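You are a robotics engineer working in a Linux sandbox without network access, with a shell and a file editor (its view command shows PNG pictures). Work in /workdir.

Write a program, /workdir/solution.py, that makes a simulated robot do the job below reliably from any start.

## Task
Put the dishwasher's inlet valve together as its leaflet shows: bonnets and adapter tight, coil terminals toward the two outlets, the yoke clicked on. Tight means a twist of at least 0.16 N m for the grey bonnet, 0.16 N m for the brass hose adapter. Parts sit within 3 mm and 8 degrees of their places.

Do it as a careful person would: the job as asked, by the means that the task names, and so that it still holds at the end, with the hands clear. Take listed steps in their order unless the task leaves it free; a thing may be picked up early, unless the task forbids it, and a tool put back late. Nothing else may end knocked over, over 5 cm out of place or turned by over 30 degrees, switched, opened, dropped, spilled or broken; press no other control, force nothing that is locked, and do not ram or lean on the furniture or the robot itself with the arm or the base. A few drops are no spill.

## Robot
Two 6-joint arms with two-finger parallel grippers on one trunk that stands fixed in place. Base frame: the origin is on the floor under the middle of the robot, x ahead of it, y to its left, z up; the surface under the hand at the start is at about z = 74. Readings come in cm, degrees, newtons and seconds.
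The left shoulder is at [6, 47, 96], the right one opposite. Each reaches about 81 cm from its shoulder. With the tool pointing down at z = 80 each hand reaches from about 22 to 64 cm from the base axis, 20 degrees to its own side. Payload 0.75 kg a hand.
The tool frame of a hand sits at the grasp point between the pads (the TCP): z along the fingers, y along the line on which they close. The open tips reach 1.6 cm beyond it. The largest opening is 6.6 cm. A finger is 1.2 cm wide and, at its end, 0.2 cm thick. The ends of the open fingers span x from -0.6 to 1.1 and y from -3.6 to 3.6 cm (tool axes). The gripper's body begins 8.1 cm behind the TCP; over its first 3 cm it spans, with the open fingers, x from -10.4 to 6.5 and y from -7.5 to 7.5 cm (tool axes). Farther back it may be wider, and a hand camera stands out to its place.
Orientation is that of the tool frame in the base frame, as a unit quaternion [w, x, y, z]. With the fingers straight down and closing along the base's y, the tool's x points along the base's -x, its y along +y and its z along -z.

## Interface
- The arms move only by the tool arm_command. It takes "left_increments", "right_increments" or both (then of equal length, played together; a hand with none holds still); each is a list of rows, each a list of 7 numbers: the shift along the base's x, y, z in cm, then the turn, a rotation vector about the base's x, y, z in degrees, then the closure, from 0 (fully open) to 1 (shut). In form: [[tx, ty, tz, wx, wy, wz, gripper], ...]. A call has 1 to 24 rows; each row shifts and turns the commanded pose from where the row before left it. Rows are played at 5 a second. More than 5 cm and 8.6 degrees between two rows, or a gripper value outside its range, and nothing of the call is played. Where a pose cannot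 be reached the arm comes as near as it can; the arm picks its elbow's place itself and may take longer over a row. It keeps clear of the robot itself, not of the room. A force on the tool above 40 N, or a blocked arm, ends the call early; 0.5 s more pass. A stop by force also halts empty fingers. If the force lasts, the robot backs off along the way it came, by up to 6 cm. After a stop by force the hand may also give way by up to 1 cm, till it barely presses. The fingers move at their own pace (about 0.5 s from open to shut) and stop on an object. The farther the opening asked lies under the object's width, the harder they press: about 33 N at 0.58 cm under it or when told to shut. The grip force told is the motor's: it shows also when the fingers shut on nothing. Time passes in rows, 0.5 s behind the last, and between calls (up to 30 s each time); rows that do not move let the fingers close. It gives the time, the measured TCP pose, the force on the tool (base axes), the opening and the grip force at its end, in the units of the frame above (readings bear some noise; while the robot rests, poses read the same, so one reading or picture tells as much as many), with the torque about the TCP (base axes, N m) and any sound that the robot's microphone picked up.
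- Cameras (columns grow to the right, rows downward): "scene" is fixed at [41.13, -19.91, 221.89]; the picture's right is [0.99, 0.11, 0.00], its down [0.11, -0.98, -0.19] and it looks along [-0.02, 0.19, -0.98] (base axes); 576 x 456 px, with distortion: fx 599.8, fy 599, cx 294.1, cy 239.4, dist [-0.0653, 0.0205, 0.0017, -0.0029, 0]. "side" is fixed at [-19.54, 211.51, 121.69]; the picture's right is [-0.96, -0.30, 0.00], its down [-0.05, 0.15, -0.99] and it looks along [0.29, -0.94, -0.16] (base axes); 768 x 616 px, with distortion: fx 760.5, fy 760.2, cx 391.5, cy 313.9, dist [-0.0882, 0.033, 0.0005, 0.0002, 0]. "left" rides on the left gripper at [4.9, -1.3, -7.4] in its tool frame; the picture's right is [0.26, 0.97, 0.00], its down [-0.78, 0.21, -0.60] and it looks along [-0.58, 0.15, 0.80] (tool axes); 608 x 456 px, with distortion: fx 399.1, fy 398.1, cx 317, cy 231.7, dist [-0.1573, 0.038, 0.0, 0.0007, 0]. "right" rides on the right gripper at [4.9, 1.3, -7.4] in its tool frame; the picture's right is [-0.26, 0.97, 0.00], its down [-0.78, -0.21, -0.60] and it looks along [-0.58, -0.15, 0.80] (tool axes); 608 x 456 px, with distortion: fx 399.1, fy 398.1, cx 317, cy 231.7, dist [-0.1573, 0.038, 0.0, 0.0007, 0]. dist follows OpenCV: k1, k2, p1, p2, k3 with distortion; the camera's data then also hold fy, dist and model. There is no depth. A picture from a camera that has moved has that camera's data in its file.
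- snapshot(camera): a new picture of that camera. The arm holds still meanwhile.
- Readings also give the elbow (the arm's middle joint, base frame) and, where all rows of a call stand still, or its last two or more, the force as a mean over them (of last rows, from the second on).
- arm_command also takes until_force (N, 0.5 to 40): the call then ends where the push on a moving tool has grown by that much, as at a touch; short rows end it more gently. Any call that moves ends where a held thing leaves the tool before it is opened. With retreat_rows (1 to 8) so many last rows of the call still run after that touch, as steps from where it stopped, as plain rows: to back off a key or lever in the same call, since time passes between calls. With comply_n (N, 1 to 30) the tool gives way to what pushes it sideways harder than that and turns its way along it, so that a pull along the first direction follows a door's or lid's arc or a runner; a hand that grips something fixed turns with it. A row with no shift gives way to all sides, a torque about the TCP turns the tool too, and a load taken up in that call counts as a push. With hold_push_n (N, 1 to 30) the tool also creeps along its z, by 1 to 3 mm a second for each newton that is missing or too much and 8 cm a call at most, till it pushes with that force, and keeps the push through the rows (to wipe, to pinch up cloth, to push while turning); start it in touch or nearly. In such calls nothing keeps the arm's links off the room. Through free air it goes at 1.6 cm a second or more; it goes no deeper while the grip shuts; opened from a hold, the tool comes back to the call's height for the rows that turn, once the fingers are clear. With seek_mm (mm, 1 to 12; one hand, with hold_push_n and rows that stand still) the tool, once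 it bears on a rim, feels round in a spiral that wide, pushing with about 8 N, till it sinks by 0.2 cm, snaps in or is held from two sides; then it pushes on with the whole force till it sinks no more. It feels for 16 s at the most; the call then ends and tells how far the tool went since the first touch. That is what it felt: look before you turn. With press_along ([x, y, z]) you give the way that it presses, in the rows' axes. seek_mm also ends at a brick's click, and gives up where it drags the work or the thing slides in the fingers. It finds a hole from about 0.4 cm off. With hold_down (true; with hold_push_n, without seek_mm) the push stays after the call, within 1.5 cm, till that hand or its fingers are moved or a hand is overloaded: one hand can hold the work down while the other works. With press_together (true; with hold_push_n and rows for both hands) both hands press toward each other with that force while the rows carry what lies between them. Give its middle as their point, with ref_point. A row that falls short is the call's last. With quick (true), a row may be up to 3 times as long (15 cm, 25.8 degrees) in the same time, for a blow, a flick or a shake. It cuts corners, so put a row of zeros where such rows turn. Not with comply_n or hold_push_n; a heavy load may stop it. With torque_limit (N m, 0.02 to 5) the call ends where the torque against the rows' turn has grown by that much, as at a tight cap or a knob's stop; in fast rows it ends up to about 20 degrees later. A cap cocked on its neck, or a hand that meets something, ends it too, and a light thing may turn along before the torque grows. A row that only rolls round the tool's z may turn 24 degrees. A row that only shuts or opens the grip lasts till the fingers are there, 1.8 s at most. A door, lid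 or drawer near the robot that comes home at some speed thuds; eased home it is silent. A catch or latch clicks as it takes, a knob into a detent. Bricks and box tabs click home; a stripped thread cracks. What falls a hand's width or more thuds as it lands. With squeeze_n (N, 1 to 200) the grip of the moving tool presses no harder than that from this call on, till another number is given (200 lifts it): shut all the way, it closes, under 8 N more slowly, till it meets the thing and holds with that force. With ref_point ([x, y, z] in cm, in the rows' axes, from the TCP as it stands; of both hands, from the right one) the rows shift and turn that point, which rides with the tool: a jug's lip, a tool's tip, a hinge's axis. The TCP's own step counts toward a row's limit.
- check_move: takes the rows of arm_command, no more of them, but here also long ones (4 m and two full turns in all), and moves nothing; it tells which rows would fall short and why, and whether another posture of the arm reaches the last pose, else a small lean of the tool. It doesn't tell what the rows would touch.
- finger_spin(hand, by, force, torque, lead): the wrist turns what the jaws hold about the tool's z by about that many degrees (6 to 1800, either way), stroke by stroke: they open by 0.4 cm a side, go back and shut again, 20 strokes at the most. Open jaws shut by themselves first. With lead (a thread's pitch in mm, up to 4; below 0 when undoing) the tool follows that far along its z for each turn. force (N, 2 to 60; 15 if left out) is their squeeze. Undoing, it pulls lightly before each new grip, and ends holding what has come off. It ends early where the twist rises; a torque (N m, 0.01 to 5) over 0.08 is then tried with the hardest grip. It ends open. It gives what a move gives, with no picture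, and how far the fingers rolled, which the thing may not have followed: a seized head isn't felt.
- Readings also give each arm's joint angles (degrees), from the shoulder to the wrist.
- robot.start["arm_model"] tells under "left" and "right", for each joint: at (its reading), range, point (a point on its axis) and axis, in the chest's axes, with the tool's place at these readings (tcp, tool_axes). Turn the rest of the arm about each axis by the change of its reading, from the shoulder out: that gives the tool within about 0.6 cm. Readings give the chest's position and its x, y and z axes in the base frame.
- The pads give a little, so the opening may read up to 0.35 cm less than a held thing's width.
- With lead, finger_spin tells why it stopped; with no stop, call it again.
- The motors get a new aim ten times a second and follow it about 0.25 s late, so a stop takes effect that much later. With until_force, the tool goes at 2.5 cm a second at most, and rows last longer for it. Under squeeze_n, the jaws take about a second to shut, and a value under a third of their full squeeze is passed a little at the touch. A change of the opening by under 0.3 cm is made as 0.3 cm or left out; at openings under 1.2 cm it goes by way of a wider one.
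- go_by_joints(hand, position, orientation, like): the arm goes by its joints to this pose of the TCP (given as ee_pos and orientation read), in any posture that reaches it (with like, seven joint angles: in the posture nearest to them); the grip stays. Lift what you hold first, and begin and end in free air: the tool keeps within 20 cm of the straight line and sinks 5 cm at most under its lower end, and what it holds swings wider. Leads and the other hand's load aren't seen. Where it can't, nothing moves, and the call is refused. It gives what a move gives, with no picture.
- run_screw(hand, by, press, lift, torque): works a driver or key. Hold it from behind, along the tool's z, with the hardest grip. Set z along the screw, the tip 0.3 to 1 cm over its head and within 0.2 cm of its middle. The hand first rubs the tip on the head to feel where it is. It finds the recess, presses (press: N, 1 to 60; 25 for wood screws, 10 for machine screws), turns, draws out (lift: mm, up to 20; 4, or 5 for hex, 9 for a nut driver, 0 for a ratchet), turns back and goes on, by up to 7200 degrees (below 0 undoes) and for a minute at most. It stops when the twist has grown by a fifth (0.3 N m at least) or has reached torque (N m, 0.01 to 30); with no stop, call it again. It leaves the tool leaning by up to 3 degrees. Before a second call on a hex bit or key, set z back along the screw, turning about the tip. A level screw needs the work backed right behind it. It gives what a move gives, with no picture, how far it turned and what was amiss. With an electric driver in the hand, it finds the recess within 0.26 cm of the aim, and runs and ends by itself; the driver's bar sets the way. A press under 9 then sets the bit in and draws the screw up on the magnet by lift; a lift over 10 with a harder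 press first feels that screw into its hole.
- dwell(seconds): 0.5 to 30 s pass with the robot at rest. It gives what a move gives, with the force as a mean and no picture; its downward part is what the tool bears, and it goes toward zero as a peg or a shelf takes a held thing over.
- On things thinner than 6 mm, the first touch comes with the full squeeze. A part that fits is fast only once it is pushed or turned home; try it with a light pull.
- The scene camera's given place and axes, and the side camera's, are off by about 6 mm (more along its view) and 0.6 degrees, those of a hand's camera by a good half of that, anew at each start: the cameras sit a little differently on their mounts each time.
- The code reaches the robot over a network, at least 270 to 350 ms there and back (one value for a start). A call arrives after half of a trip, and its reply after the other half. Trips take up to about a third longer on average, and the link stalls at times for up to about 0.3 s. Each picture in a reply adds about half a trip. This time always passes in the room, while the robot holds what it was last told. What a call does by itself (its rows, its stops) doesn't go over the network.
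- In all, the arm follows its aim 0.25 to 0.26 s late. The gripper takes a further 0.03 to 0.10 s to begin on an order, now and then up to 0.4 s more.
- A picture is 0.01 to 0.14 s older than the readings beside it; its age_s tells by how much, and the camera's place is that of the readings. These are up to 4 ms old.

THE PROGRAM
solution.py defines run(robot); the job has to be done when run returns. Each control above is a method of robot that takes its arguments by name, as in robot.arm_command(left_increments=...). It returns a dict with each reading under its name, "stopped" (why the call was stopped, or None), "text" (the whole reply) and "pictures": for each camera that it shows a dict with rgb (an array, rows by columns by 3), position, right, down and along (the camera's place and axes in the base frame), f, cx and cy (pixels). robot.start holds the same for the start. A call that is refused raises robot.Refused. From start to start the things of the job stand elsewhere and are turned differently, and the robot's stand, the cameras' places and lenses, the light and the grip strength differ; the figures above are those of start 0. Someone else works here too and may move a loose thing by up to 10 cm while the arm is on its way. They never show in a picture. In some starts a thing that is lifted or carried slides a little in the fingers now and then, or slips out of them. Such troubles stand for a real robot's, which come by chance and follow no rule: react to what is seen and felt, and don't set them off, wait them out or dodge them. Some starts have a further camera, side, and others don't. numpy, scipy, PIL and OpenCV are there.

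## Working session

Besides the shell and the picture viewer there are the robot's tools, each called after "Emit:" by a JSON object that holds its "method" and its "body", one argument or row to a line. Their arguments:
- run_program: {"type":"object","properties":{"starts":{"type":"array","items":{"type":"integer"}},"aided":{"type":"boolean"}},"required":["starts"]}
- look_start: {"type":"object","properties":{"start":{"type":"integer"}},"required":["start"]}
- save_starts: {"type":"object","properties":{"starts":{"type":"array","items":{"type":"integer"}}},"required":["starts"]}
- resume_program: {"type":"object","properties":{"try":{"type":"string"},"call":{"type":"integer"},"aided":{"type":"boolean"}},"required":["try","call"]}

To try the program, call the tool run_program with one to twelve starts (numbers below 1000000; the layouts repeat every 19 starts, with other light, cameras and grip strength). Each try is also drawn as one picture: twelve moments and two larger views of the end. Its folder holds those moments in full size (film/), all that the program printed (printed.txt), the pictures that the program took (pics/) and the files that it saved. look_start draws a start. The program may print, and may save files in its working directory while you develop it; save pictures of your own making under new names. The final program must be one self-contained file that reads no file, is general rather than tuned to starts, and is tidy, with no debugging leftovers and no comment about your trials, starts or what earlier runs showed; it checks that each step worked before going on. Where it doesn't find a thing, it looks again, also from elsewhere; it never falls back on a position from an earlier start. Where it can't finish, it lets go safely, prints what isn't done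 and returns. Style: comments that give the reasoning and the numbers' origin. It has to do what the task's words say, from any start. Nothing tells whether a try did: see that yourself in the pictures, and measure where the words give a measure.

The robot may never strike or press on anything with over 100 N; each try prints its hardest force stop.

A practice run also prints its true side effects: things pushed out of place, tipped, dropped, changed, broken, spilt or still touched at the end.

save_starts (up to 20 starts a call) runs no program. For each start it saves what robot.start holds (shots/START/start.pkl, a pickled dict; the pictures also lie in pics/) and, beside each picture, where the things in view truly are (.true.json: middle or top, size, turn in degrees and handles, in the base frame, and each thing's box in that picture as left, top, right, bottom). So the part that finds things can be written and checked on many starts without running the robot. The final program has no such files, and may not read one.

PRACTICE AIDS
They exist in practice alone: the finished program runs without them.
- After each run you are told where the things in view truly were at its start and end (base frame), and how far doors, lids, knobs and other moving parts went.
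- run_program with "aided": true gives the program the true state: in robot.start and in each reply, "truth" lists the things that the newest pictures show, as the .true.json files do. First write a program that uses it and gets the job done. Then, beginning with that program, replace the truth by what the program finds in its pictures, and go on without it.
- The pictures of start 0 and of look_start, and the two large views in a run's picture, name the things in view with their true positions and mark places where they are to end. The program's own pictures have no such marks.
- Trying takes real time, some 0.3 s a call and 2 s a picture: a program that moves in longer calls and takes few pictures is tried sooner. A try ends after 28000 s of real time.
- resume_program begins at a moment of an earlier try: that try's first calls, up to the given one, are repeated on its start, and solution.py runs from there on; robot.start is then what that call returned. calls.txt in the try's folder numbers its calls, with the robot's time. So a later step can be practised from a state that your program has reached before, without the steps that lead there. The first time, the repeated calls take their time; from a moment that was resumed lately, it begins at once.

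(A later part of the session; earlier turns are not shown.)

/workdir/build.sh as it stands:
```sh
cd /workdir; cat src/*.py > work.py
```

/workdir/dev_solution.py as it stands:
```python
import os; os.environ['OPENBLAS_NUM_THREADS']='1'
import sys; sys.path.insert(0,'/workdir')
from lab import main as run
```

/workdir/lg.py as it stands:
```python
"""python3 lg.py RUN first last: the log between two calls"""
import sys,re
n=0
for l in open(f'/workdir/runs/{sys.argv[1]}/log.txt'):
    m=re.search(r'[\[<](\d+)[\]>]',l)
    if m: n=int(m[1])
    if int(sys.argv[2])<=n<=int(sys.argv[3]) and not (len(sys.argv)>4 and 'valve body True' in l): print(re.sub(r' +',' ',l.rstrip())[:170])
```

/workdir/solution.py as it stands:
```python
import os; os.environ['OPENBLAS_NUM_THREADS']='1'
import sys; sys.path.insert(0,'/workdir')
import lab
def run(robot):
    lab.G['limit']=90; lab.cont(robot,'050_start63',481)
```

```bash
cd /workdir; python3 lg.py 051_start63 480 600 x | cut -c1-150 | tail -70
```

```text
 [481] to relocate plunger [ 41.43 -14.83 78.77]
 [489] VALVE search plunger True 0.51 [ 0.21 -1.73 1.76] err[ 9.8 104.1 8.3] tilt 136/90 true [-10.19 -0.02 0.9 ] t90 y116 body[39.9, -12.0] 93.0
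 [489] relocated plunger lost=False [ 42.78 -11.69 75.73] err[ 9.8 104.1 8.3] tilt 136/90
 [489] to grip plunger right at [ 42.78 -11.69 75.73] tilt 7 pitch 135
 [493] plunger False s0.36v0.88 s0.39v1.00 d [0. 0. 0.] err[ 9.8 104.1 8.3] tilt 136/90
!! [493] Setback: the plunger isn't where it should be.
 [493] to relocate plunger [ 42.78 -11.69 75.73]
 [506] find plunger True [ 41.58 -22.14 74.63] err[-2.2 -0.4 -2.7] tilt 90/90
 [506] VALVE search plunger True 0.67 [ 41.58 -22.14 74.63] err[-2.2 -0.4 -2.7] tilt 90/90 true [-10.19 -0.02 0.9 ] t90 y116 body[39.9, -12.0] 93.0
 [506] relocated plunger lost=False [ 41.58 -22.14 74.63] err[-2.2 -0.4 -2.7] tilt 90/90
 [508] diaphragm True s0.80v0.85 d [-0. 0.3 -0.1] err[-1.7 -0.4 -1. ] tilt 1/0
 [510] diaphragm True s0.79v0.89 d [-0.1 -0. 0.1] err[-1.7 -0.4 -0.9] tilt 1/0
== [510] t=1544 done diaphragm [-2.95 -0.05 2.85] true [-2.97 0. 3.6 ] t0 y-173 body[39.9, -12.0] 93.0
 [513] diaphragm True s0.82v1.01 d [-0. -0.1 -0.1] err[-2.6 0.2 -1.1] tilt 1/0
 [516] diaphragm True s0.79v0.85 d [ 0.1 -0. -0.3] err[-2.4 0.1 -1.5] tilt 0/0
== [516] t=1562 done diaphragm [ 3. -0.07 2.79] true [ 2.93 -0.11 3.6 ] t0 y-79 body[39.9, -12.0] 93.0
 [516] to grip plunger left at [54.64 37.58 75.96] tilt 0 pitch 0
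 [521] plunger True s0.61v1.00 s0.61v1.00 d [-0.1 0.1 -0.1] err[-3.7 -0.1 -0.4] tilt 0/0
 [523] aimed [ 0.5 -0.2 -0.4]
 [524] plunger True s0.57v1.00 s0.61v1.00 d [ 0. -0.1 0. ] err[-3.7 -0.3 -0.4] tilt 0/0
 [525] down 2.8 [-0.5 0. 0.2] F [ 0.8 -0.1 1.7]
 [526] shut 1.11
 [526] gripped plunger left tilt 1 pitch 0 w 1.11/1.19 at [54.61 37.25 77.5 ] q [-11. 42. 81. -1. 55. 64.]
 [528] plunger True s0.67v0.97 d [-0.2 0.2 -0.1] err[-2.6 -0. -0.9] tilt 1/1
 [528] to set down
 [531] plunger True s0.66v0.96 d [-0.2 0.2 0.1] err[-2.7 -0.1 0.2] tilt 0/0
 [533] aimed [-0.3 0.1 -0.4]
 [534] plunger True s0.60v0.96 s0.63v0.94 s0.57v0.91 d [-0.1 0.1 0.1] err[-3.4 -0.5 0.1] tilt 0/0
 [535] down 0.8 [-1. 0.6 0.5] F [-1.6 3.9 5.3] true [10.44 9.51 2. ] t0 y-52 body[39.9, -12.0] 93.0
 [540] plunger True s0.68v1.00 d [-1.2 1.1 -0. ] err[-4.2 0.7 -0. ] tilt 0/0
 [540] set down [29.18 -0.37 84.64]
 [540] to grip plunger right at [30.78 -1.84 76. ] tilt 0 pitch 0
 [544] plunger True s0.52v1.00 s0.53v1.00 d [-0.8 -2.4 -0.1] err[-5. -1.7 -0.1] tilt 1/0
 [546] aimed [-0.5 0.5 -0.1]
 [547] plunger True s0.48v1.00 s0.45v1.00 d [-0.3 -1.1 0. ] err[-5.4 -2.8 -0.1] tilt 0/0
 [548] aimed [ 0. -0. 0.3]
 [549] plunger True s0.49v1.00 s0.53v1.00 d [-0. 0. 0.1] err[-5.4 -2.8 0. ] tilt 1/0
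 [550] down 2.8 [-0.5 -0.7 -0.9] F [0.5 0.8 1.8]
 [551] shut 1.09
 [551] gripped plunger right tilt 1 pitch 0 w 1.09/1.19 at [30.66 -1.97 77.47] q [ 61. 46. 74. -2. 61. -18.]
 [553] plunger True s0.65v0.94 d [1. 1.4 0.2] err[-2.7 -2.1 -0. ] tilt 1/1
 [553] to insert
 [555] plunger True s0.67v0.93 d [-0. -0. -0.8] err[-2.8 -0.9 -0.6] tilt 1/1
 [559] aimed [ 0.3 -0.2 1.1]
 [560] plunger True s0.73v0.94 d [ 0. -0. 0.] err[-2.8 -1.4 -1.1] tilt 0/2
 [561] aimed [-0.3 -0.2 -0.6]
 [562] plunger True s0.73v0.94 d [-0. -0. 0.1] err[-2.7 -0.6 -0.4] tilt 0/2
 [563] bear 0.44 F [ 0.2 -1. 3.7]
 [564] down 1.3 [0.5 0.5 0.2] F [1.6 0.9 5.2] true [-2.98 -0.2 5.6 ] t2 y-94 body[39.9, -12.0] 93.0
 [565] plunger True s0.62v0.89 s0.64v0.98 s0.71v0.95 d [-0.1 -0.1 -0.8] err[-3. -1.1 -1.3] tilt 1/2
 [565] inserted [-2.97 -0.09 3.61] true [-2.98 -0.2 5.6 ] t2 y-94 body[39.9, -12.0] 93.0
 [568] plunger True s0.73v0.93 d [-0.6 0. -1.7] err[-3.2 -1.3 -3.1] tilt 1/0
== [568] t=1705 done plunger [-3. 0.01 3.44] true [-2.98 -0.1 5.6 ] t0 y-94 body[39.9, -12.0] 93.0
 [568] to grip plunger right at [ 41.64 -22.22 74.64] tilt 0 pitch 90
 [571] plunger True s0.62v1.00 s0.62v1.00 d [0.1 0.1 0. ] err[-1.5 -1. -2.5] tilt 90/90
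 [573] aimed [ 0.1 -0.5 -0.3]
 [574] plunger True s0.68v1.00 d [-0.1 0.1 0. ] err[-1.5 -0.9 -2.5] tilt 90/90
 [575] down 1.6 [-0.6 -1.1 0.3] F [0.3 0.5 3.3]
 [576] shut 1.11
 [576] gripped plunger right tilt 0 pitch 90 w 1.11/1.19 at [ 41.18 -21.66 76.1 ] q [ 36. 35. 98. -2. 47. -88.]
```

```bash
cd /workdir; sh build.sh; cp dev_solution.py solution.py; cp -r src /tmp/src_bak8; awk 'length>120{print FILENAME": "FNR}' src/*.py; python3 -m pyflakes work.py 2>/dev/null | head; df -h /workdir | tail -1
```

```text
/dev/vda        252G   12G   70G  15% /
```

Emit:
{"method": "run_program", "body": {
  "starts": [60,63,44,45,64,65,66,67,68,69,70,71],
  "aided": true
}}

```text
start 60: the program ran to its end; ended at 2988 s after 1010 calls; force stops 0; side effects: none; picture: runs/052_start60/film.png
truly, at the start (base frame, cm): inlet valve body middle [46.3, 6.8, 76.5], turned 89.0 degrees; red diaphragm middle [38.1, 23.7, 74.8], turned -150.0 degrees; steel plunger middle [63.4, 6.6, 76.0], turned 51.0 degrees; blue coil middle [40.4, -10.1, 75.5], turned 43.0 degrees; red diaphragm middle [33.6, 2.8, 74.8], turned 174.0 degrees; steel plunger middle [59.8, 5.7, 76.0], turned 88.0 degrees; orange coil middle [35.5, -19.3, 75.5], turned -175.0 degrees; green flow restrictor middle [50.0, -23.6, 74.6], turned -147.0 degrees; yellow strainer middle [53.5, -11.3, 75.0], turned 115.0 degrees; grey bonnet middle [59.4, 12.8, 75.7], turned -154.0 degrees; grey bonnet middle [57.3, 24.5, 75.7], turned -21.0 degrees; black yoke middle [57.8, -3.6, 75.0], turned 169.0 degrees; brass hose adapter middle [56.8, -18.9, 75.9], turned -20.0 degrees; brown starter box inner wall middle [46.1, -31.8, 74.1], turned to 0.0 degrees (shut 90.0, open 0.0); brown starter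 box right front ear middle [34.7, -36.7, 74.1], turned to -0.0 degrees (shut 90.0, open 0.0); brown starter box wall top middle [46.1, -34.3, 74.1], turned to -0.0 degrees (shut 90.0, open 0.0)
truly, at the end (base frame, cm): inlet valve body middle [39.5, 9.4, 76.5], turned 73.0 degrees; red diaphragm middle [40.0, 6.1, 77.6], turned -156.0 degrees; steel plunger middle [41.7, 11.8, 79.6], turned -32.0 degrees; blue coil middle [40.7, 5.8, 80.1], turned 73.0 degrees; red diaphragm middle [41.7, 11.8, 77.6], turned -173.0 degrees; steel plunger middle [39.9, 6.1, 79.6], turned 124.0 degrees; orange coil middle [42.4, 11.7, 80.1], turned 72.0 degrees; green flow restrictor middle [35.7, 10.6, 77.2], turned -121.0 degrees; yellow strainer middle [35.7, 10.6, 78.9], turned 141.0 degrees; grey bonnet middle [40.0, 6.1, 79.6], turned -112.0 degrees; grey bonnet middle [41.7, 11.9, 79.6], turned -125.0 degrees; black yoke middle [40.8, 9.0, 82.6], turned 73.0 degrees; brass hose adapter middle [35.7, 10.6, 79.9], turned 129.0 degrees; brown starter box right side middle [34.7, -46.3, 74.1], turned to 0.0 degrees (shut 90.0, open 0.0); brown starter box right back ear middle [34.7, -55.7, 74.1], turned to 0.0 degrees (shut 90.0, open 0.0); brown starter box right front ear middle [34.7, -36.7, 74.1], turned to -0.0 degrees (shut 90.0, open 0.0)
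truly, parts that move: brown starter box inner wall turns from 90 (shut) to 0 (open) degrees: 0 at the start, 0 to 0 on the way, 0 at the end; brown starter box right front ear turns from 90 (shut) to 0 (open) degrees: -0 at the start, -0 to -0 on the way, -0 at the end; brown starter box wall top turns from 90 (shut) to 0 (open) degrees: -0 at the start, -0 to -0 on the way, -0 at the end; brown starter box right side turns from 90 (shut) to 0 (open) degrees: 0 at the start, 0 to 0 on the way, 0 at the end; brown starter box right back ear turns from 90 (shut) to 0 (open) degrees: 0 at the start, 0 to 0 on the way, 0 at the end; brown starter box left front ear turns from 90 (shut) to 0 (open) degrees: -0 at the start, -0 to -0 on the way, -0 at the end; brown starter box front wall turns from 90 (shut) to 0 (open) degrees: -0 at the start, -0 to -0 on the way, -0 at the end
[218] Setback: the adapter isn't where it should be.
[1010] The valve is put together.
calls 1010 pics 239 t 2987.4 cpu 81 MB 283

start 63: the program ran to its end; ended at 2897 s after 975 calls; force stops 0; side effects: none; picture: runs/052_start63/film.png
truly, at the start (base frame, cm): inlet valve body middle [54.7, 2.6, 76.5], turned 2.0 degrees; red diaphragm middle [59.0, 17.7, 74.8], turned 56.0 degrees; steel plunger middle [55.0, 37.6, 76.0], turned 25.0 degrees; blue coil middle [30.5, -12.8, 75.5], turned 110.0 degrees; red diaphragm middle [57.6, 32.4, 74.8], turned 16.0 degrees; steel plunger middle [43.8, 12.8, 76.0], turned -105.0 degrees; orange coil middle [40.3, 1.1, 75.5], turned 15.0 degrees; green flow restrictor middle [39.2, 21.3, 74.6], turned 78.0 degrees; yellow strainer middle [34.8, 20.8, 75.0], turned 87.0 degrees; grey bonnet middle [32.3, 6.0, 75.7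], turned 5.0 degrees; grey bonnet middle [43.9, 33.3, 75.7], turned -97.0 degrees; black yoke middle [58.5, -12.6, 75.0], turned 140.0 degrees; brass hose adapter middle [52.6, 15.8, 75.9], turned 3.0 degrees; plunger block middle [35.9, 28.7, 74.8], turned -109.0 degrees; brown starter box inner wall middle [41.1, -21.8, 74.1], turned to 0.0 degrees (shut 90.0, open 0.0); brown starter box right front ear middle [29.7, -26.7, 74.1], turned to -0.0 degrees (shut 90.0, open 0.0)
truly, at the end (base frame, cm): inlet valve body middle [38.3, -6.7, 76.5], turned 68.0 degrees; red diaphragm middle [40.7, -4.5, 77.6], turned 19.0 degrees; steel plunger middle [40.7, -4.5, 79.6], turned -20.0 degrees; blue coil middle [39.1, -10.3, 80.1], turned 69.0 degrees; red diaphragm middle [38.4, -9.9, 77.6], turned -97.0 degrees; steel plunger middle [38.4, -10.0, 79.6], turned -130.0 degrees; orange coil middle [41.4, -4.8, 80.1], turned 68.0 degrees; green flow restrictor middle [34.6, -5.2, 77.2], turned -127.0 degrees; yellow strainer middle [34.5, -5.2, 78.9], turned -129.0 degrees; grey bonnet middle [38.4, -10.0, 79.6], turned -180.0 degrees; grey bonnet middle [40.7, -4.4, 79.6], turned 39.0 degrees; black yoke middle [39.6, -7.2, 82.6], turned -112.0 degrees; brass hose adapter middle [34.6, -5.2, 79.9], turned 89.0 degrees; brown starter box right lid wing middle [30.7, -54.9, 74.1], turned to 0.0 degrees (shut 90.0, open 0.0); brown starter box right back ear middle [29.7, -45.7, 74.1], turned to 0.0 degrees (shut 90.0, open 0.0); brown starter box lid middle [41.1, -54.7, 74.1], turned to -0.0 degrees (shut 90.0, open 0.0)
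truly, parts that move: brown starter box inner wall turns from 90 (shut) to 0 (open) degrees: 0 at the start, 0 to 0 on the way, 0 at the end; brown starter box right front ear turns from 90 (shut) to 0 (open) degrees: -0 at the start, -0 to -0 on the way, -0 at the end; brown starter box wall top turns from 90 (shut) to 0 (open) degrees: -0 at the start, -0 to -0 on the way, -0 at the end; brown starter box right back ear turns from 90 (shut) to 0 (open) degrees: 0 at the start, 0 to 0 on the way, 0 at the end; brown starter box right lid wing turns from 90 (shut) to 0 (open) degrees: 0 at the start, 0 to 0 on the way, 0 at the end; brown starter box back wall turns from 90 (shut) to 0 (open) degrees: -0 at the start, -0 to -0 on the way, -0 at the end; brown starter box front wall turns from 90 (shut) to 0 (open) degrees: -0 at the start, -0 to -0 on the way, -0 at the end; brown starter box right side turns from 90 (shut) to 0 (open) degrees: 0 at the start, 0 to 0 on the way, 0 at the end
[397] Setback: the valve body isn't where it should be.
[419] Setback: the left hand met something as it took aim.
[498] Setback: the fingers didn't get down to the plunger.
[507] Setback: the fingers didn't get down to the plunger.
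[518] Setback: the fingers didn't get down to the plunger.
[747] Setback: the bonnet slipped out of the fingers.
[975] The valve is put together.
calls 975 pics 238 t 2896.4 cpu 118 MB 264

start 44: the program ran to its end; ended at 4596 s after 1509 calls; force stops 0; side effects: none; picture: runs/052_start44/film.png
truly, at the start (base frame, cm): inlet valve body middle [54.7, 2.6, 76.5], turned 2.0 degrees; red diaphragm middle [59.0, 17.7, 74.8], turned 56.0 degrees; steel plunger middle [55.0, 37.6, 76.0], turned 25.0 degrees; blue coil middle [30.5, -12.8, 75.5], turned 110.0 degrees; red diaphragm middle [57.6, 32.4, 74.8], turned 16.0 degrees; steel plunger middle [43.8, 12.8, 76.0], turned -105.0 degrees; orange coil middle [40.3, 1.1, 75.5], turned 15.0 degrees; green flow restrictor middle [39.2, 21.3, 74.6], turned 78.0 degrees; yellow strainer middle [34.8, 20.8, 75.0], turned 87.0 degrees; grey bonnet middle [32.3, 6.0, 75.7], turned 5.0 degrees; grey bonnet middle [43.9, 33.3, 75.7], turned -97.0 degrees; black yoke middle [58.5, -12.6, 75.0], turned 140.0 degrees; brass hose adapter middle [52.6, 15.8, 75.9], turned 3.0 degrees; brown starter box inner wall middle [41.1, -21.8, 74.1], turned to 0.0 degrees (shut 90.0, open 0.0); brown starter box right front ear middle [29.7, -26.7, 74.1], turned to -0.0 degrees (shut 90.0, open 0.0); brown starter box wall top middle [41.1, -24.3, 74.1], turned to -0.0 degrees (shut 90.0, open 0.0)
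truly, at the end (base frame, cm): inlet valve body middle [41.2, -8.8, 76.5], turned 16.0 degrees; red diaphragm middle [44.3, -9.3, 77.6], turned 4.0 degrees; steel plunger middle [38.7, -10.9, 79.6], turned -48.0 degrees; blue coil middle [30.5, -12.8, 75.5], turned 110.0 degrees; red diaphragm middle [38.7, -10.9, 77.6], turned 148.0 degrees; steel plunger middle [32.3, -2.3, 76.0], turned 35.0 degrees; orange coil middle [50.6, 25.8, 75.5], turned 60.0 degrees; green flow restrictor middle [40.0, -4.9, 77.2], turned -27.0 degrees; yellow strainer middle [40.0, -4.9, 78.9], turned -27.0 degrees; grey bonnet middle [32.3, 6.0, 75.7], turned 5.0 degrees; grey bonnet middle [43.9, 33.3, 75.7], turned -97.0 degrees; black yoke middle [58.5, -12.6, 75.0], turned 140.0 degrees; brass hose adapter middle [40.0, -4.9, 79.9], turned 119.0 degrees; brown starter box right lid wing middle [30.7, -54.9, 74.1], turned to 0.0 degrees (shut 90.0, open 0.0); brown starter box right back ear middle [29.7, -45.7, 74.1], turned to 0.0 degrees (shut 90.0, open 0.0); brown starter box lid middle [41.1, -54.7, 74.1], turned to -0.0 degrees (shut 90.0, open 0.0)
truly, parts that move: brown starter box inner wall turns from 90 (shut) to 0 (open) degrees: 0 at the start, 0 to 0 on the way, 0 at the end; brown starter box right front ear turns from 90 (shut) to 0 (open) degrees: -0 at the start, -0 to -0 on the way, -0 at the end; brown starter box wall top turns from 90 (shut) to 0 (open) degrees: -0 at the start, -0 to -0 on the way, -0 at the end; brown starter box right lid wing turns from 90 (shut) to 0 (open) degrees: 0 at the start, 0 to 0 on the way, 0 at the end; brown starter box right back ear turns from 90 (shut) to 0 (open) degrees: 0 at the start, 0 to 0 on the way, 0 at the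 end; brown starter box back wall turns from 90 (shut) to 0 (open) degrees: -0 at the start, -0 to -0 on the way, -0 at the end; brown starter box front wall turns from 90 (shut) to 0 (open) degrees: -0 at the start, -0 to -0 on the way, -0 at the end; brown starter box right side turns from 90 (shut) to 0 (open) degrees: 0 at the start, 0 to 0 on the way, 0 at the end
[518] Setback: the plunger isn't where it should be.
[528] Setback: the plunger isn't in its seat.
[686] Setback: the plunger isn't in its seat.
[696] Setback: the plunger isn't in its seat.
[704] Setback: the plunger doesn't sit well.
[708] Setback: the plunger isn't where it should be.
[887] Setback: the diaphragm isn't in its seat.
[1006] Setback: the plunger is nowhere to be seen.
[1067] Setback: the fingers didn't get down to the plunger.
[1102] Setback: the plunger isn't where it should be.
[1308] Setback: the plunger is nowhere to be seen.
[1508] Setback: the plunger is nowhere to be seen.
[1509] Not done: plunger, bonnet, bonnet, blue coil, orange coil, yoke
calls 1509 pics 510 t 4595.9 cpu 479 MB 307

start 45: the program ran to its end; ended at 3032 s after 1009 calls; force stops 0; side effects: none; picture: runs/052_start45/film.png
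truly, at the start (base frame, cm): inlet valve body middle [46.9, 18.8, 76.5], turned -92.0 degrees; red diaphragm middle [43.4, -12.9, 74.8], turned 170.0 degrees; steel plunger middle [31.0, 9.5, 76.0], turned -69.0 degrees; blue coil middle [32.9, 3.5, 75.5], turned -91.0 degrees; red diaphragm middle [28.0, 26.9, 74.8], turned 22.0 degrees; steel plunger middle [32.8, 19.9, 76.0], turned 16.0 degrees; orange coil middle [31.7, -10.6, 75.5], turned 153.0 degrees; green flow restrictor middle [46.6, 9.4, 74.6], turned 71.0 degrees; yellow strainer middle [42.7, 5.2, 75.0], turned 175.0 degrees; grey bonnet middle [62.8, 16.0, 75.7], turned -93.0 degrees; grey bonnet middle [43.4, 32.9, 75.7], turned -82.0 degrees; black yoke middle [58.4, 6.1, 75.0], turned -85.0 degrees; brass hose adapter middle [60.4, -3.6, 75.9], turned 60.0 degrees; plunger block middle [35.2, 28.4, 74.8], turned -127.0 degrees; brown starter box right front ear middle [29.7, -26.6, 74.1], turned to -0.0 degrees (shut 90.0, open 0.0); brown starter box inner wall middle [41.1, -21.8, 74.1], turned to 0.0 degrees (shut 90.0, open 0.0)
truly, at the end (base frame, cm): inlet valve body middle [46.5, 18.4, 76.5], turned -97.0 degrees; red diaphragm middle [44.7, 15.6, 77.6], turned -140.0 degrees; steel plunger middle [45.5, 21.5, 79.6], turned -40.0 degrees; blue coil middle [44.8, 21.7, 80.1], turned -97.0 degrees; red diaphragm middle [45.5, 21.5, 77.6], turned 28.0 degrees; steel plunger middle [44.8, 15.6, 79.6], turned 14.0 degrees; orange coil middle [44.0, 15.7, 80.1], turned -95.0 degrees; green flow restrictor middle [50.5, 18.0, 77.2], turned 72.0 degrees; yellow strainer middle [50.4, 18.0, 78.9], turned -157.0 degrees; grey bonnet middle [44.8, 15.6, 79.6], turned 51.0 degrees; grey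 bonnet middle [45.5, 21.6, 79.6], turned -172.0 degrees; black yoke middle [45.1, 18.6, 82.6], turned -97.0 degrees; brass hose adapter middle [50.5, 18.0, 79.9], turned -109.0 degrees; brown starter box right lid wing middle [30.7, -54.9, 74.1], turned to 0.0 degrees (shut 90.0, open 0.0); brown starter box right back ear middle [29.7, -45.7, 74.1], turned to 0.0 degrees (shut 90.0, open 0.0); brown starter box lid middle [41.1, -54.6, 74.1], turned to -0.0 degrees (shut 90.0, open 0.0)
truly, parts that move: brown starter box right front ear turns from 90 (shut) to 0 (open) degrees: -0 at the start, -0 to -0 on the way, -0 at the end; brown starter box inner wall turns from 90 (shut) to 0 (open) degrees: 0 at the start, 0 to 0 on the way, 0 at the end; brown starter box right back ear turns from 90 (shut) to 0 (open) degrees: 0 at the start, 0 to 0 on the way, 0 at the end; brown starter box right lid wing turns from 90 (shut) to 0 (open) degrees: 0 at the start, 0 to 0 on the way, 0 at the end; brown starter box back wall turns from 90 (shut) to 0 (open) degrees: -0 at the start, -0 to -0 on the way, -0 at the end; brown starter box wall top turns from 90 (shut) to 0 (open) degrees: -0 at the start, -0 to -0 on the way, -0 at the end; brown starter box front wall turns from 90 (shut) to 0 (open) degrees: -0 at the start, -0 to -0 on the way, -0 at the end; brown starter box left front ear turns from 90 (shut) to 0 (open) degrees: -0 at the start, -0 to -0 on the way, -0 at the end
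[754] Setback: the bonnet didn't enter its seat.
[1009] The valve is put together.
calls 1009 pics 246 t 3032.2 cpu 91 MB 248

start 64: the program ran to its end; ended at 2515 s after 865 calls; force stops 0; side effects: none; picture: runs/052_start64/film.png
truly, at the start (base frame, cm): inlet valve body middle [46.9, 18.8, 76.5], turned -92.0 degrees; red diaphragm middle [43.4, -12.9, 74.8], turned 170.0 degrees; steel plunger middle [31.0, 9.4, 76.0], turned -69.0 degrees; blue coil middle [32.9, 3.5, 75.5], turned -91.0 degrees; red diaphragm middle [28.1, 26.9, 74.8], turned 22.0 degrees; steel plunger middle [32.8, 19.9, 76.0], turned 16.0 degrees; orange coil middle [31.7, -10.6, 75.5], turned 153.0 degrees; green flow restrictor middle [46.6, 9.3, 74.6], turned 71.0 degrees; yellow strainer middle [42.7, 5.2, 75.0], turned 175.0 degrees; grey bonnet middle [62.8, 16.0, 75.7], turned -93.0 degrees; grey bonnet middle [43.4, 32.9, 75.7], turned -82.0 degrees; black yoke middle [58.4, 6.1, 75.0], turned -85.0 degrees; brass hose adapter middle [60.4, -3.7, 75.9], turned 60.0 degrees; plunger block middle [35.2, 28.4, 74.8], turned -127.0 degrees; brown starter box right front ear middle [29.7, -26.7, 74.1], turned to -0.0 degrees (shut 90.0, open 0.0); brown starter box inner wall middle [41.1, -21.8, 74.1], turned to 0.0 degrees (shut 90.0, open 0.0)
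truly, at the end (base frame, cm): inlet valve body middle [47.6, 18.5, 76.5], turned -96.0 degrees; red diaphragm middle [45.9, 15.6, 77.6], turned -120.0 degrees; steel plunger middle [46.5, 21.6, 79.6], turned -52.0 degrees; blue coil middle [45.7, 21.6, 80.1], turned -96.0 degrees; red diaphragm middle [46.5, 21.6, 77.6], turned 34.0 degrees; steel plunger middle [45.9, 15.6, 79.6], turned 17.0 degrees; orange coil middle [45.1, 15.7, 80.1], turned -96.0 degrees; green flow restrictor middle [51.6, 18.0, 77.2], turned 87.0 degrees; yellow strainer middle [51.6, 18.0, 78.9], turned -170.0 degrees; grey bonnet middle [45.9, 15.6, 79.6], turned 89.0 degrees; grey bonnet middle [46.5, 21.6, 79.6], turned -141.0 degrees; black yoke middle [46.2, 18.6, 82.6], turned -96.0 degrees; brass hose adapter middle [51.6, 18.0, 79.9], turned -109.0 degrees; brown starter box right lid wing middle [30.7, -54.9, 74.1], turned to 0.0 degrees (shut 90.0, open 0.0); brown starter box right back ear middle [29.7, -45.7, 74.1], turned to 0.0 degrees (shut 90.0, open 0.0); brown starter box lid middle [41.1, -54.7, 74.1], turned to -0.0 degrees (shut 90.0, open 0.0)
truly, parts that move: brown starter box right front ear turns from 90 (shut) to 0 (open) degrees: -0 at the start, -0 to -0 on the way, -0 at the end; brown starter box inner wall turns from 90 (shut) to 0 (open) degrees: 0 at the start, 0 to 0 on the way, 0 at the end; brown starter box right back ear turns from 90 (shut) to 0 (open) degrees: 0 at the start, 0 to 0 on the way, 0 at the end; brown starter box right lid wing turns from 90 (shut) to 0 (open) degrees: 0 at the start, 0 to 0 on the way, 0 at the end; brown starter box back wall turns from 90 (shut) to 0 (open) degrees: -0 at the start, -0 to -0 on the way, -0 at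 the end; brown starter box wall top turns from 90 (shut) to 0 (open) degrees: -0 at the start, -0 to -0 on the way, -0 at the end; brown starter box front wall turns from 90 (shut) to 0 (open) degrees: -0 at the start, -0 to -0 on the way, -0 at the end; brown starter box lid turns from 90 (shut) to 0 (open) degrees: -0 at the start, -0 to -0 on the way, -0 at the end
[744] Setback: the blue coil isn't where it should be.
[865] The valve is put together.
calls 865 pics 215 t 2514.7 cpu 76 MB 247

start 65: the program ran to its end; ended at 4870 s after 1551 calls; force stops 0; side effects: none; picture: runs/052_start65/film.png
truly, at the start (base frame, cm): inlet valve body middle [51.2, 8.7, 76.5], turned 4.0 degrees; red diaphragm middle [60.6, 31.8, 74.8], turned 97.0 degrees; steel plunger middle [33.9, 27.2, 76.0], turned -24.0 degrees; blue coil middle [35.7, -16.5, 75.5], turned -55.0 degrees; red diaphragm middle [48.8, 19.7, 74.8], turned -27.0 degrees; steel plunger middle [28.1, 14.6, 76.0], turned 43.0 degrees; orange coil middle [53.4, -10.5, 75.5], turned 126.0 degrees; green flow restrictor middle [38.6, 17.1, 74.6], turned -140.0 degrees; yellow strainer middle [38.7, -10.7, 75.0], turned 111.0 degrees; grey bonnet middle [58.6, 24.9, 75.7], turned 97.0 degrees; grey bonnet middle [50.8, 27.1, 75.7], turned -161.0 degrees; black yoke middle [54.6, -18.8, 75.0], turned -30.0 degrees; brass hose adapter middle [38.6, -5.5, 75.9], turned 14.0 degrees; plunger block middle [44.4, 27.1, 74.8], turned -93.0 degrees; brown starter box inner wall middle [41.1, -26.8, 74.1], turned to 0.0 degrees (shut 90.0, open 0.0); brown starter box wall top middle [41.1, -29.3, 74.1], turned to -0.0 degrees (shut 90.0, open 0.0)
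truly, at the end (base frame, cm): inlet valve body middle [35.0, 6.5, 76.5], turned -2.0 degrees; red diaphragm middle [38.0, 5.0, 77.6], turned 81.0 degrees; steel plunger middle [38.0, 5.0, 79.6], turned -38.0 degrees; blue coil middle [32.0, 4.5, 80.1], turned -3.0 degrees; red diaphragm middle [32.0, 5.2, 77.6], turned -61.0 degrees; steel plunger middle [31.9, 5.2, 79.6], turned 35.0 degrees; orange coil middle [38.0, 4.2, 80.1], turned -2.0 degrees; green flow restrictor middle [35.2, 10.5, 77.2], turned -159.0 degrees; yellow strainer middle [35.1, 10.5, 78.9], turned 25.0 degrees; grey bonnet middle [38.0, 5.1, 79.6], turned 135.0 degrees; grey bonnet middle [32.0, 5.2, 79.6], turned 128.0 degrees; black yoke middle [35.0, 5.1, 82.6], turned -2.0 degrees; brass hose adapter middle [35.1, 10.5, 79.9], turned 170.0 degrees; brown starter box right back ear middle [29.7, -50.7, 74.1], turned to 0.0 degrees (shut 90.0, open 0.0); brown starter box back wall middle [41.1, -50.8, 74.1], turned to -0.0 degrees (shut 90.0, open 0.0); brown starter box right lid wing middle [30.7, -59.9, 74.1], turned to 0.0 degrees (shut 90.0, open 0.0)
truly, parts that move: brown starter box inner wall turns from 90 (shut) to 0 (open) degrees: 0 at the start, 0 to 0 on the way, 0 at the end; brown starter box wall top turns from 90 (shut) to 0 (open) degrees: -0 at the start, -0 to -0 on the way, -0 at the end; brown starter box right front ear turns from 90 (shut) to 0 (open) degrees: -0 at the start, -0 to -0 on the way, -0 at the end; brown starter box right back ear turns from 90 (shut) to 0 (open) degrees: 0 at the start, 0 to 0 on the way, 0 at the end; brown starter box right side turns from 90 (shut) to 0 (open) degrees: 0 at the start, 0 to 0 on the way, 0 at the end; brown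 starter box back wall turns from 90 (shut) to 0 (open) degrees: -0 at the start, -0 to -0 on the way, -0 at the end; brown starter box front wall turns from 90 (shut) to 0 (open) degrees: -0 at the start, -0 to -0 on the way, -0 at the end; brown starter box left front ear turns from 90 (shut) to 0 (open) degrees: -0 at the start, -0 to -0 on the way, -0 at the end
[268] Setback: the adapter slipped out of the fingers.
[576] Setback: the diaphragm doesn't sit well.
[761] Setback: the plunger isn't where it should be.
[1551] The valve is put together.
calls 1551 pics 381 t 4870.2 cpu 131 MB 257

start 66: the program ran to its end; ended at 6500 s after 2019 calls; force stops 0; side effects: none; picture: runs/052_start66/film.png
truly, at the start (base frame, cm): inlet valve body middle [53.0, 15.6, 76.5], turned 82.0 degrees; red diaphragm middle [48.3, 26.1, 74.8], turned 155.0 degrees; steel plunger middle [41.4, 11.7, 76.0], turned -144.0 degrees; blue coil middle [62.8, -10.3, 75.5], turned 82.0 degrees; red diaphragm middle [50.0, 31.9, 74.8], turned 65.0 degrees; steel plunger middle [34.3, 9.0, 76.0], turned -124.0 degrees; orange coil middle [47.6, -6.9, 75.5], turned -108.0 degrees; green flow restrictor middle [38.5, -7.2, 74.6], turned 121.0 degrees; yellow strainer middle [43.0, 26.1, 75.0], turned -35.0 degrees; grey bonnet middle [60.2, 28.0, 75.7], turned -141.0 degrees; grey bonnet middle [61.8, 39.0, 75.7], turned 117.0 degrees; black yoke middle [53.7, 1.9, 75.0], turned 162.0 degrees; brass hose adapter middle [42.2, -14.0, 75.9], turned 31.0 degrees; plunger block middle [36.1, 29.2, 74.8], turned -128.0 degrees; brown starter box right front ear middle [34.7, -26.7, 74.1], turned to -0.0 degrees (shut 90.0, open 0.0); brown starter box inner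 wall middle [46.1, -21.8, 74.1], turned to 0.0 degrees (shut 90.0, open 0.0)
truly, at the end (base frame, cm): inlet valve body middle [44.9, 16.0, 76.5], turned 84.0 degrees; red diaphragm middle [48.3, 26.1, 74.8], turned 155.0 degrees; steel plunger middle [36.9, 4.7, 76.0], turned -160.0 degrees; blue coil middle [62.8, -10.3, 75.5], turned 82.0 degrees; red diaphragm middle [50.0, 31.9, 74.8], turned 65.0 degrees; steel plunger middle [34.3, 9.0, 76.0], turned -124.0 degrees; orange coil middle [47.6, -6.9, 75.5], turned -108.0 degrees; green flow restrictor middle [35.3, 20.8, 74.6], turned -90.0 degrees; yellow strainer middle [43.4, 28.1, 75.0], turned -69.0 degrees; grey bonnet middle [60.2, 28.0, 75.7], turned -141.0 degrees; grey bonnet middle [61.8, 39.0, 75.7], turned 117.0 degrees; black yoke middle [53.7, 1.9, 75.0], turned 162.0 degrees; brass hose adapter middle [42.2, -14.0, 75.9], turned 31.0 degrees; brown starter box right back ear middle [34.7, -45.7, 74.1], turned to 0.0 degrees (shut 90.0, open 0.0); brown starter box right lid wing middle [35.7, -54.9, 74.1], turned to 0.0 degrees (shut 90.0, open 0.0); brown starter box right side middle [34.7, -36.3, 74.1], turned to 0.0 degrees (shut 90.0, open 0.0)
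truly, parts that move: brown starter box right front ear turns from 90 (shut) to 0 (open) degrees: -0 at the start, -0 to -0 on the way, -0 at the end; brown starter box inner wall turns from 90 (shut) to 0 (open) degrees: 0 at the start, 0 to 0 on the way, 0 at the end; brown starter box right back ear turns from 90 (shut) to 0 (open) degrees: 0 at the start, 0 to 0 on the way, 0 at the end; brown starter box right lid wing turns from 90 (shut) to 0 (open) degrees: 0 at the start, 0 to 0 on the way, 0 at the end; brown starter box right side turns from 90 (shut) to 0 (open) degrees: 0 at the start, 0 to 0 on the way, 0 at the end; brown starter box wall top turns from 90 (shut) to 0 (open) degrees: -0 at the start, -0 to -0 on the way, -0 at the end; brown starter box left front ear turns from 90 (shut) to 0 (open) degrees: -0 at the start, -0 to -0 on the way, -0 at the end; brown starter box front wall turns from 90 (shut) to 0 (open) degrees: -0 at the start, -0 to -0 on the way, -0 at the end
[368] Setback: the restrictor didn't enter its seat.
[497] Setback: the restrictor didn't enter its seat.
[691] Setback: the restrictor didn't enter its seat.
[831] Setback: the restrictor didn't enter its seat.
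[1019] Setback: the restrictor didn't enter its seat.
[1140] Setback: the restrictor slipped out of the fingers.
[1411] Setback: the restrictor didn't enter its seat.
[1543] Setback: the restrictor slipped out of the fingers.
[1754] Setback: the restrictor didn't enter its seat.
[1989] Setback: the restrictor didn't enter its seat.
[2019] Not done: restrictor, strainer, adapter, diaphragm, diaphragm, plunger, plunger, bonnet, bonnet, blue coil, orange coil, yoke
calls 2019 pics 520 t 6499.4 cpu 129 MB 297

start 67: the program ran to its end; ended at 2012 s after 626 calls; force stops 0; side effects: none; picture: runs/052_start67/film.png
truly, at the start (base frame, cm): inlet valve body middle [43.7, 18.4, 76.5], turned -93.0 degrees; red diaphragm middle [51.7, 1.9, 74.8], turned 60.0 degrees; steel plunger middle [55.6, 6.1, 76.0], turned 74.0 degrees; blue coil middle [31.9, -13.9, 75.5], turned -100.0 degrees; red diaphragm middle [32.0, 20.3, 74.8], turned 101.0 degrees; steel plunger middle [27.9, 26.9, 76.0], turned -25.0 degrees; orange coil middle [32.1, -1.7, 75.5], turned -63.0 degrees; green flow restrictor middle [33.8, 13.6, 74.6], turned -18.0 degrees; yellow strainer middle [38.3, 0.4, 75.0], turned -166.0 degrees; grey bonnet middle [55.1, 17.6, 75.7], turned 123.0 degrees; grey bonnet middle [56.3, 32.6, 75.7], turned 80.0 degrees; black yoke middle [53.4, -13.4, 75.0], turned -163.0 degrees; brass hose adapter middle [45.8, 3.2, 75.9], turned -98.0 degrees; plunger block middle [46.9, 33.8, 74.8], turned -118.0 degrees; brown starter box inner wall middle [41.1, -21.8, 74.1], turned to 0.0 degrees (shut 90.0, open 0.0); brown starter box wall top middle [41.1, -24.3, 74.1], turned to -0.0 degrees (shut 90.0, open 0.0)
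truly, at the end (base frame, cm): inlet valve body middle [43.8, 18.4, 76.5], turned -94.0 degrees; red diaphragm middle [42.1, 15.6, 77.6], turned 64.0 degrees; steel plunger middle [32.8, 8.4, 74.6], turned 48.0 degrees; blue coil middle [31.9, -13.9, 75.5], turned -100.0 degrees; red diaphragm middle [42.7, 21.5, 77.6], turned 119.0 degrees; steel plunger middle [42.7, 21.6, 79.6], turned -21.0 degrees; orange coil middle [32.1, -1.7, 75.5], turned -63.0 degrees; green flow restrictor middle [47.8, 18.1, 77.2], turned 12.0 degrees; yellow strainer middle [47.8, 18.1, 78.9], turned -136.0 degrees; grey bonnet middle [55.1, 17.6, 75.7], turned 123.0 degrees; grey bonnet middle [56.3, 32.6, 75.7], turned 80.0 degrees; black yoke middle [53.4, -13.4, 75.0], turned -163.0 degrees; brass hose adapter middle [47.8, 18.1, 79.9], turned 76.0 degrees; brown starter box right lid wing middle [30.7, -54.9, 74.1], turned to 0.0 degrees (shut 90.0, open 0.0); brown starter box right back ear middle [29.7, -45.7, 74.1], turned to 0.0 degrees (shut 90.0, open 0.0); brown starter box lid middle [41.1, -54.7, 74.1], turned to -0.0 degrees (shut 90.0, open 0.0)
truly, parts that move: brown starter box inner wall turns from 90 (shut) to 0 (open) degrees: 0 at the start, 0 to 0 on the way, 0 at the end; brown starter box wall top turns from 90 (shut) to 0 (open) degrees: -0 at the start, -0 to -0 on the way, -0 at the end; brown starter box right front ear turns from 90 (shut) to 0 (open) degrees: -0 at the start, -0 to -0 on the way, -0 at the end; brown starter box right back ear turns from 90 (shut) to 0 (open) degrees: 0 at the start, 0 to 0 on the way, 0 at the end; brown starter box right lid wing turns from 90 (shut) to 0 (open) degrees: 0 at the start, 0 to 0 on the way, 0 at the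 end; brown starter box back wall turns from 90 (shut) to 0 (open) degrees: -0 at the start, -0 to -0 on the way, -0 at the end; brown starter box front wall turns from 90 (shut) to 0 (open) degrees: -0 at the start, -0 to -0 on the way, -0 at the end; brown starter box right side turns from 90 (shut) to 0 (open) degrees: 0 at the start, 0 to 0 on the way, 0 at the end
[402] Setback: the fingers didn't close squarely on the plunger.
[422] Setback: the plunger isn't where it should be.
[443] Setback: the plunger isn't where it should be.
[462] Setback: the plunger isn't where it should be.
[483] Setback: the plunger isn't where it should be.
[502] Setback: the plunger isn't where it should be.
[524] Setback: the plunger isn't where it should be.
[545] Setback: the plunger isn't where it should be.
[564] Setback: the plunger isn't where it should be.
[585] Setback: the plunger isn't where it should be.
[602] Setback: the plunger isn't where it should be.
[623] Setback: the plunger isn't where it should be.
[626] Not done: plunger, bonnet, bonnet, blue coil, orange coil, yoke
calls 626 pics 182 t 2011.5 cpu 292 MB 250

start 68: the program ran to its end; ended at 4898 s after 1594 calls; force stops 0; side effects: none; picture: runs/052_start68/film.png
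truly, at the start (base frame, cm): inlet valve body middle [45.2, 14.0, 76.5], turned -90.0 degrees; red diaphragm middle [29.4, 30.0, 74.8], turned -131.0 degrees; steel plunger middle [48.2, 35.8, 76.0], turned -94.0 degrees; blue coil middle [31.4, 1.3, 75.5], turned 92.0 degrees; red diaphragm middle [45.6, 0.9, 74.8], turned -13.0 degrees; steel plunger middle [68.2, 35.3, 76.0], turned -18.0 degrees; orange coil middle [33.6, 17.6, 75.5], turned 94.0 degrees; green flow restrictor middle [56.6, 22.8, 74.6], turned -120.0 degrees; yellow strainer middle [52.0, -2.7, 75.0], turned 69.0 degrees; grey bonnet middle [55.9, 9.8, 75.7], turned -176.0 degrees; grey bonnet middle [44.6, 29.1, 75.7], turned 81.0 degrees; black yoke middle [47.9, -8.5, 75.0], turned -9.0 degrees; brass hose adapter middle [36.5, -14.7, 75.9], turned 50.0 degrees; plunger block middle [37.1, 30.4, 74.8], turned -99.0 degrees; brown starter box inner wall middle [41.1, -21.8, 74.1], turned to 0.0 degrees (shut 90.0, open 0.0); brown starter box right front ear middle [29.7, -26.7, 74.1], turned to -0.0 degrees (shut 90.0, open 0.0)
truly, at the end (base frame, cm): inlet valve body middle [47.8, 22.6, 76.5], turned -108.0 degrees; red diaphragm middle [47.4, 25.9, 77.6], turned -151.0 degrees; steel plunger middle [47.5, 25.9, 79.6], turned -121.0 degrees; blue coil middle [46.7, 26.1, 80.1], turned -108.0 degrees; steel plunger middle [45.6, 20.2, 79.6], turned -85.0 degrees; orange coil middle [44.8, 20.5, 80.1], turned -107.0 degrees; green flow restrictor middle [51.6, 21.4, 77.2], turned -137.0 degrees; yellow strainer middle [51.6, 21.4, 78.9], turned 22.0 degrees; grey bonnet middle [45.5, 20.2, 79.6], turned -33.0 degrees; grey bonnet middle [47.4, 25.9, 79.6], turned -157.0 degrees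; black yoke middle [46.5, 23.1, 82.6], turned 72.0 degrees; brass hose adapter middle [51.6, 21.4, 79.9], turned -130.0 degrees; brown starter box right lid wing middle [30.7, -54.9, 74.1], turned to 0.0 degrees (shut 90.0, open 0.0); brown starter box right back ear middle [29.7, -45.7, 74.1], turned to 0.0 degrees (shut 90.0, open 0.0); brown starter box lid middle [41.1, -54.7, 74.1], turned to -0.0 degrees (shut 90.0, open 0.0); brown starter box back wall middle [41.1, -45.8, 74.1], turned to -0.0 degrees (shut 90.0, open 0.0)
truly, parts that move: brown starter box inner wall turns from 90 (shut) to 0 (open) degrees: 0 at the start, 0 to 0 on the way, 0 at the end; brown starter box right front ear turns from 90 (shut) to 0 (open) degrees: -0 at the start, -0 to -0 on the way, -0 at the end; brown starter box right back ear turns from 90 (shut) to 0 (open) degrees: 0 at the start, 0 to 0 on the way, 0 at the end; brown starter box right lid wing turns from 90 (shut) to 0 (open) degrees: 0 at the start, 0 to 0 on the way, 0 at the end; brown starter box back wall turns from 90 (shut) to 0 (open) degrees: -0 at the start, -0 to -0 on the way, -0 at the end; brown starter box wall top turns from 90 (shut) to 0 (open) degrees: -0 at the start, -0 to -0 on the way, -0 at the end; brown starter box front wall turns from 90 (shut) to 0 (open) degrees: -0 at the start, -0 to -0 on the way, -0 at the end; brown starter box right side turns from 90 (shut) to 0 (open) degrees: 0 at the start, 0 to 0 on the way, 0 at the end
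[379] Setback: the adapter didn't enter its seat.
[644] Setback: the diaphragm doesn't sit well.
[1131] Setback: the bonnet didn't enter its seat.
[1335] Setback: the blue coil slipped out of the fingers.
[1594] The valve is put together.
calls 1594 pics 418 t 4897.9 cpu 140 MB 254

start 69: the program ran to its end; ended at 3628 s after 1202 calls; force stops 0; side effects: none; picture: runs/052_start69/film.png
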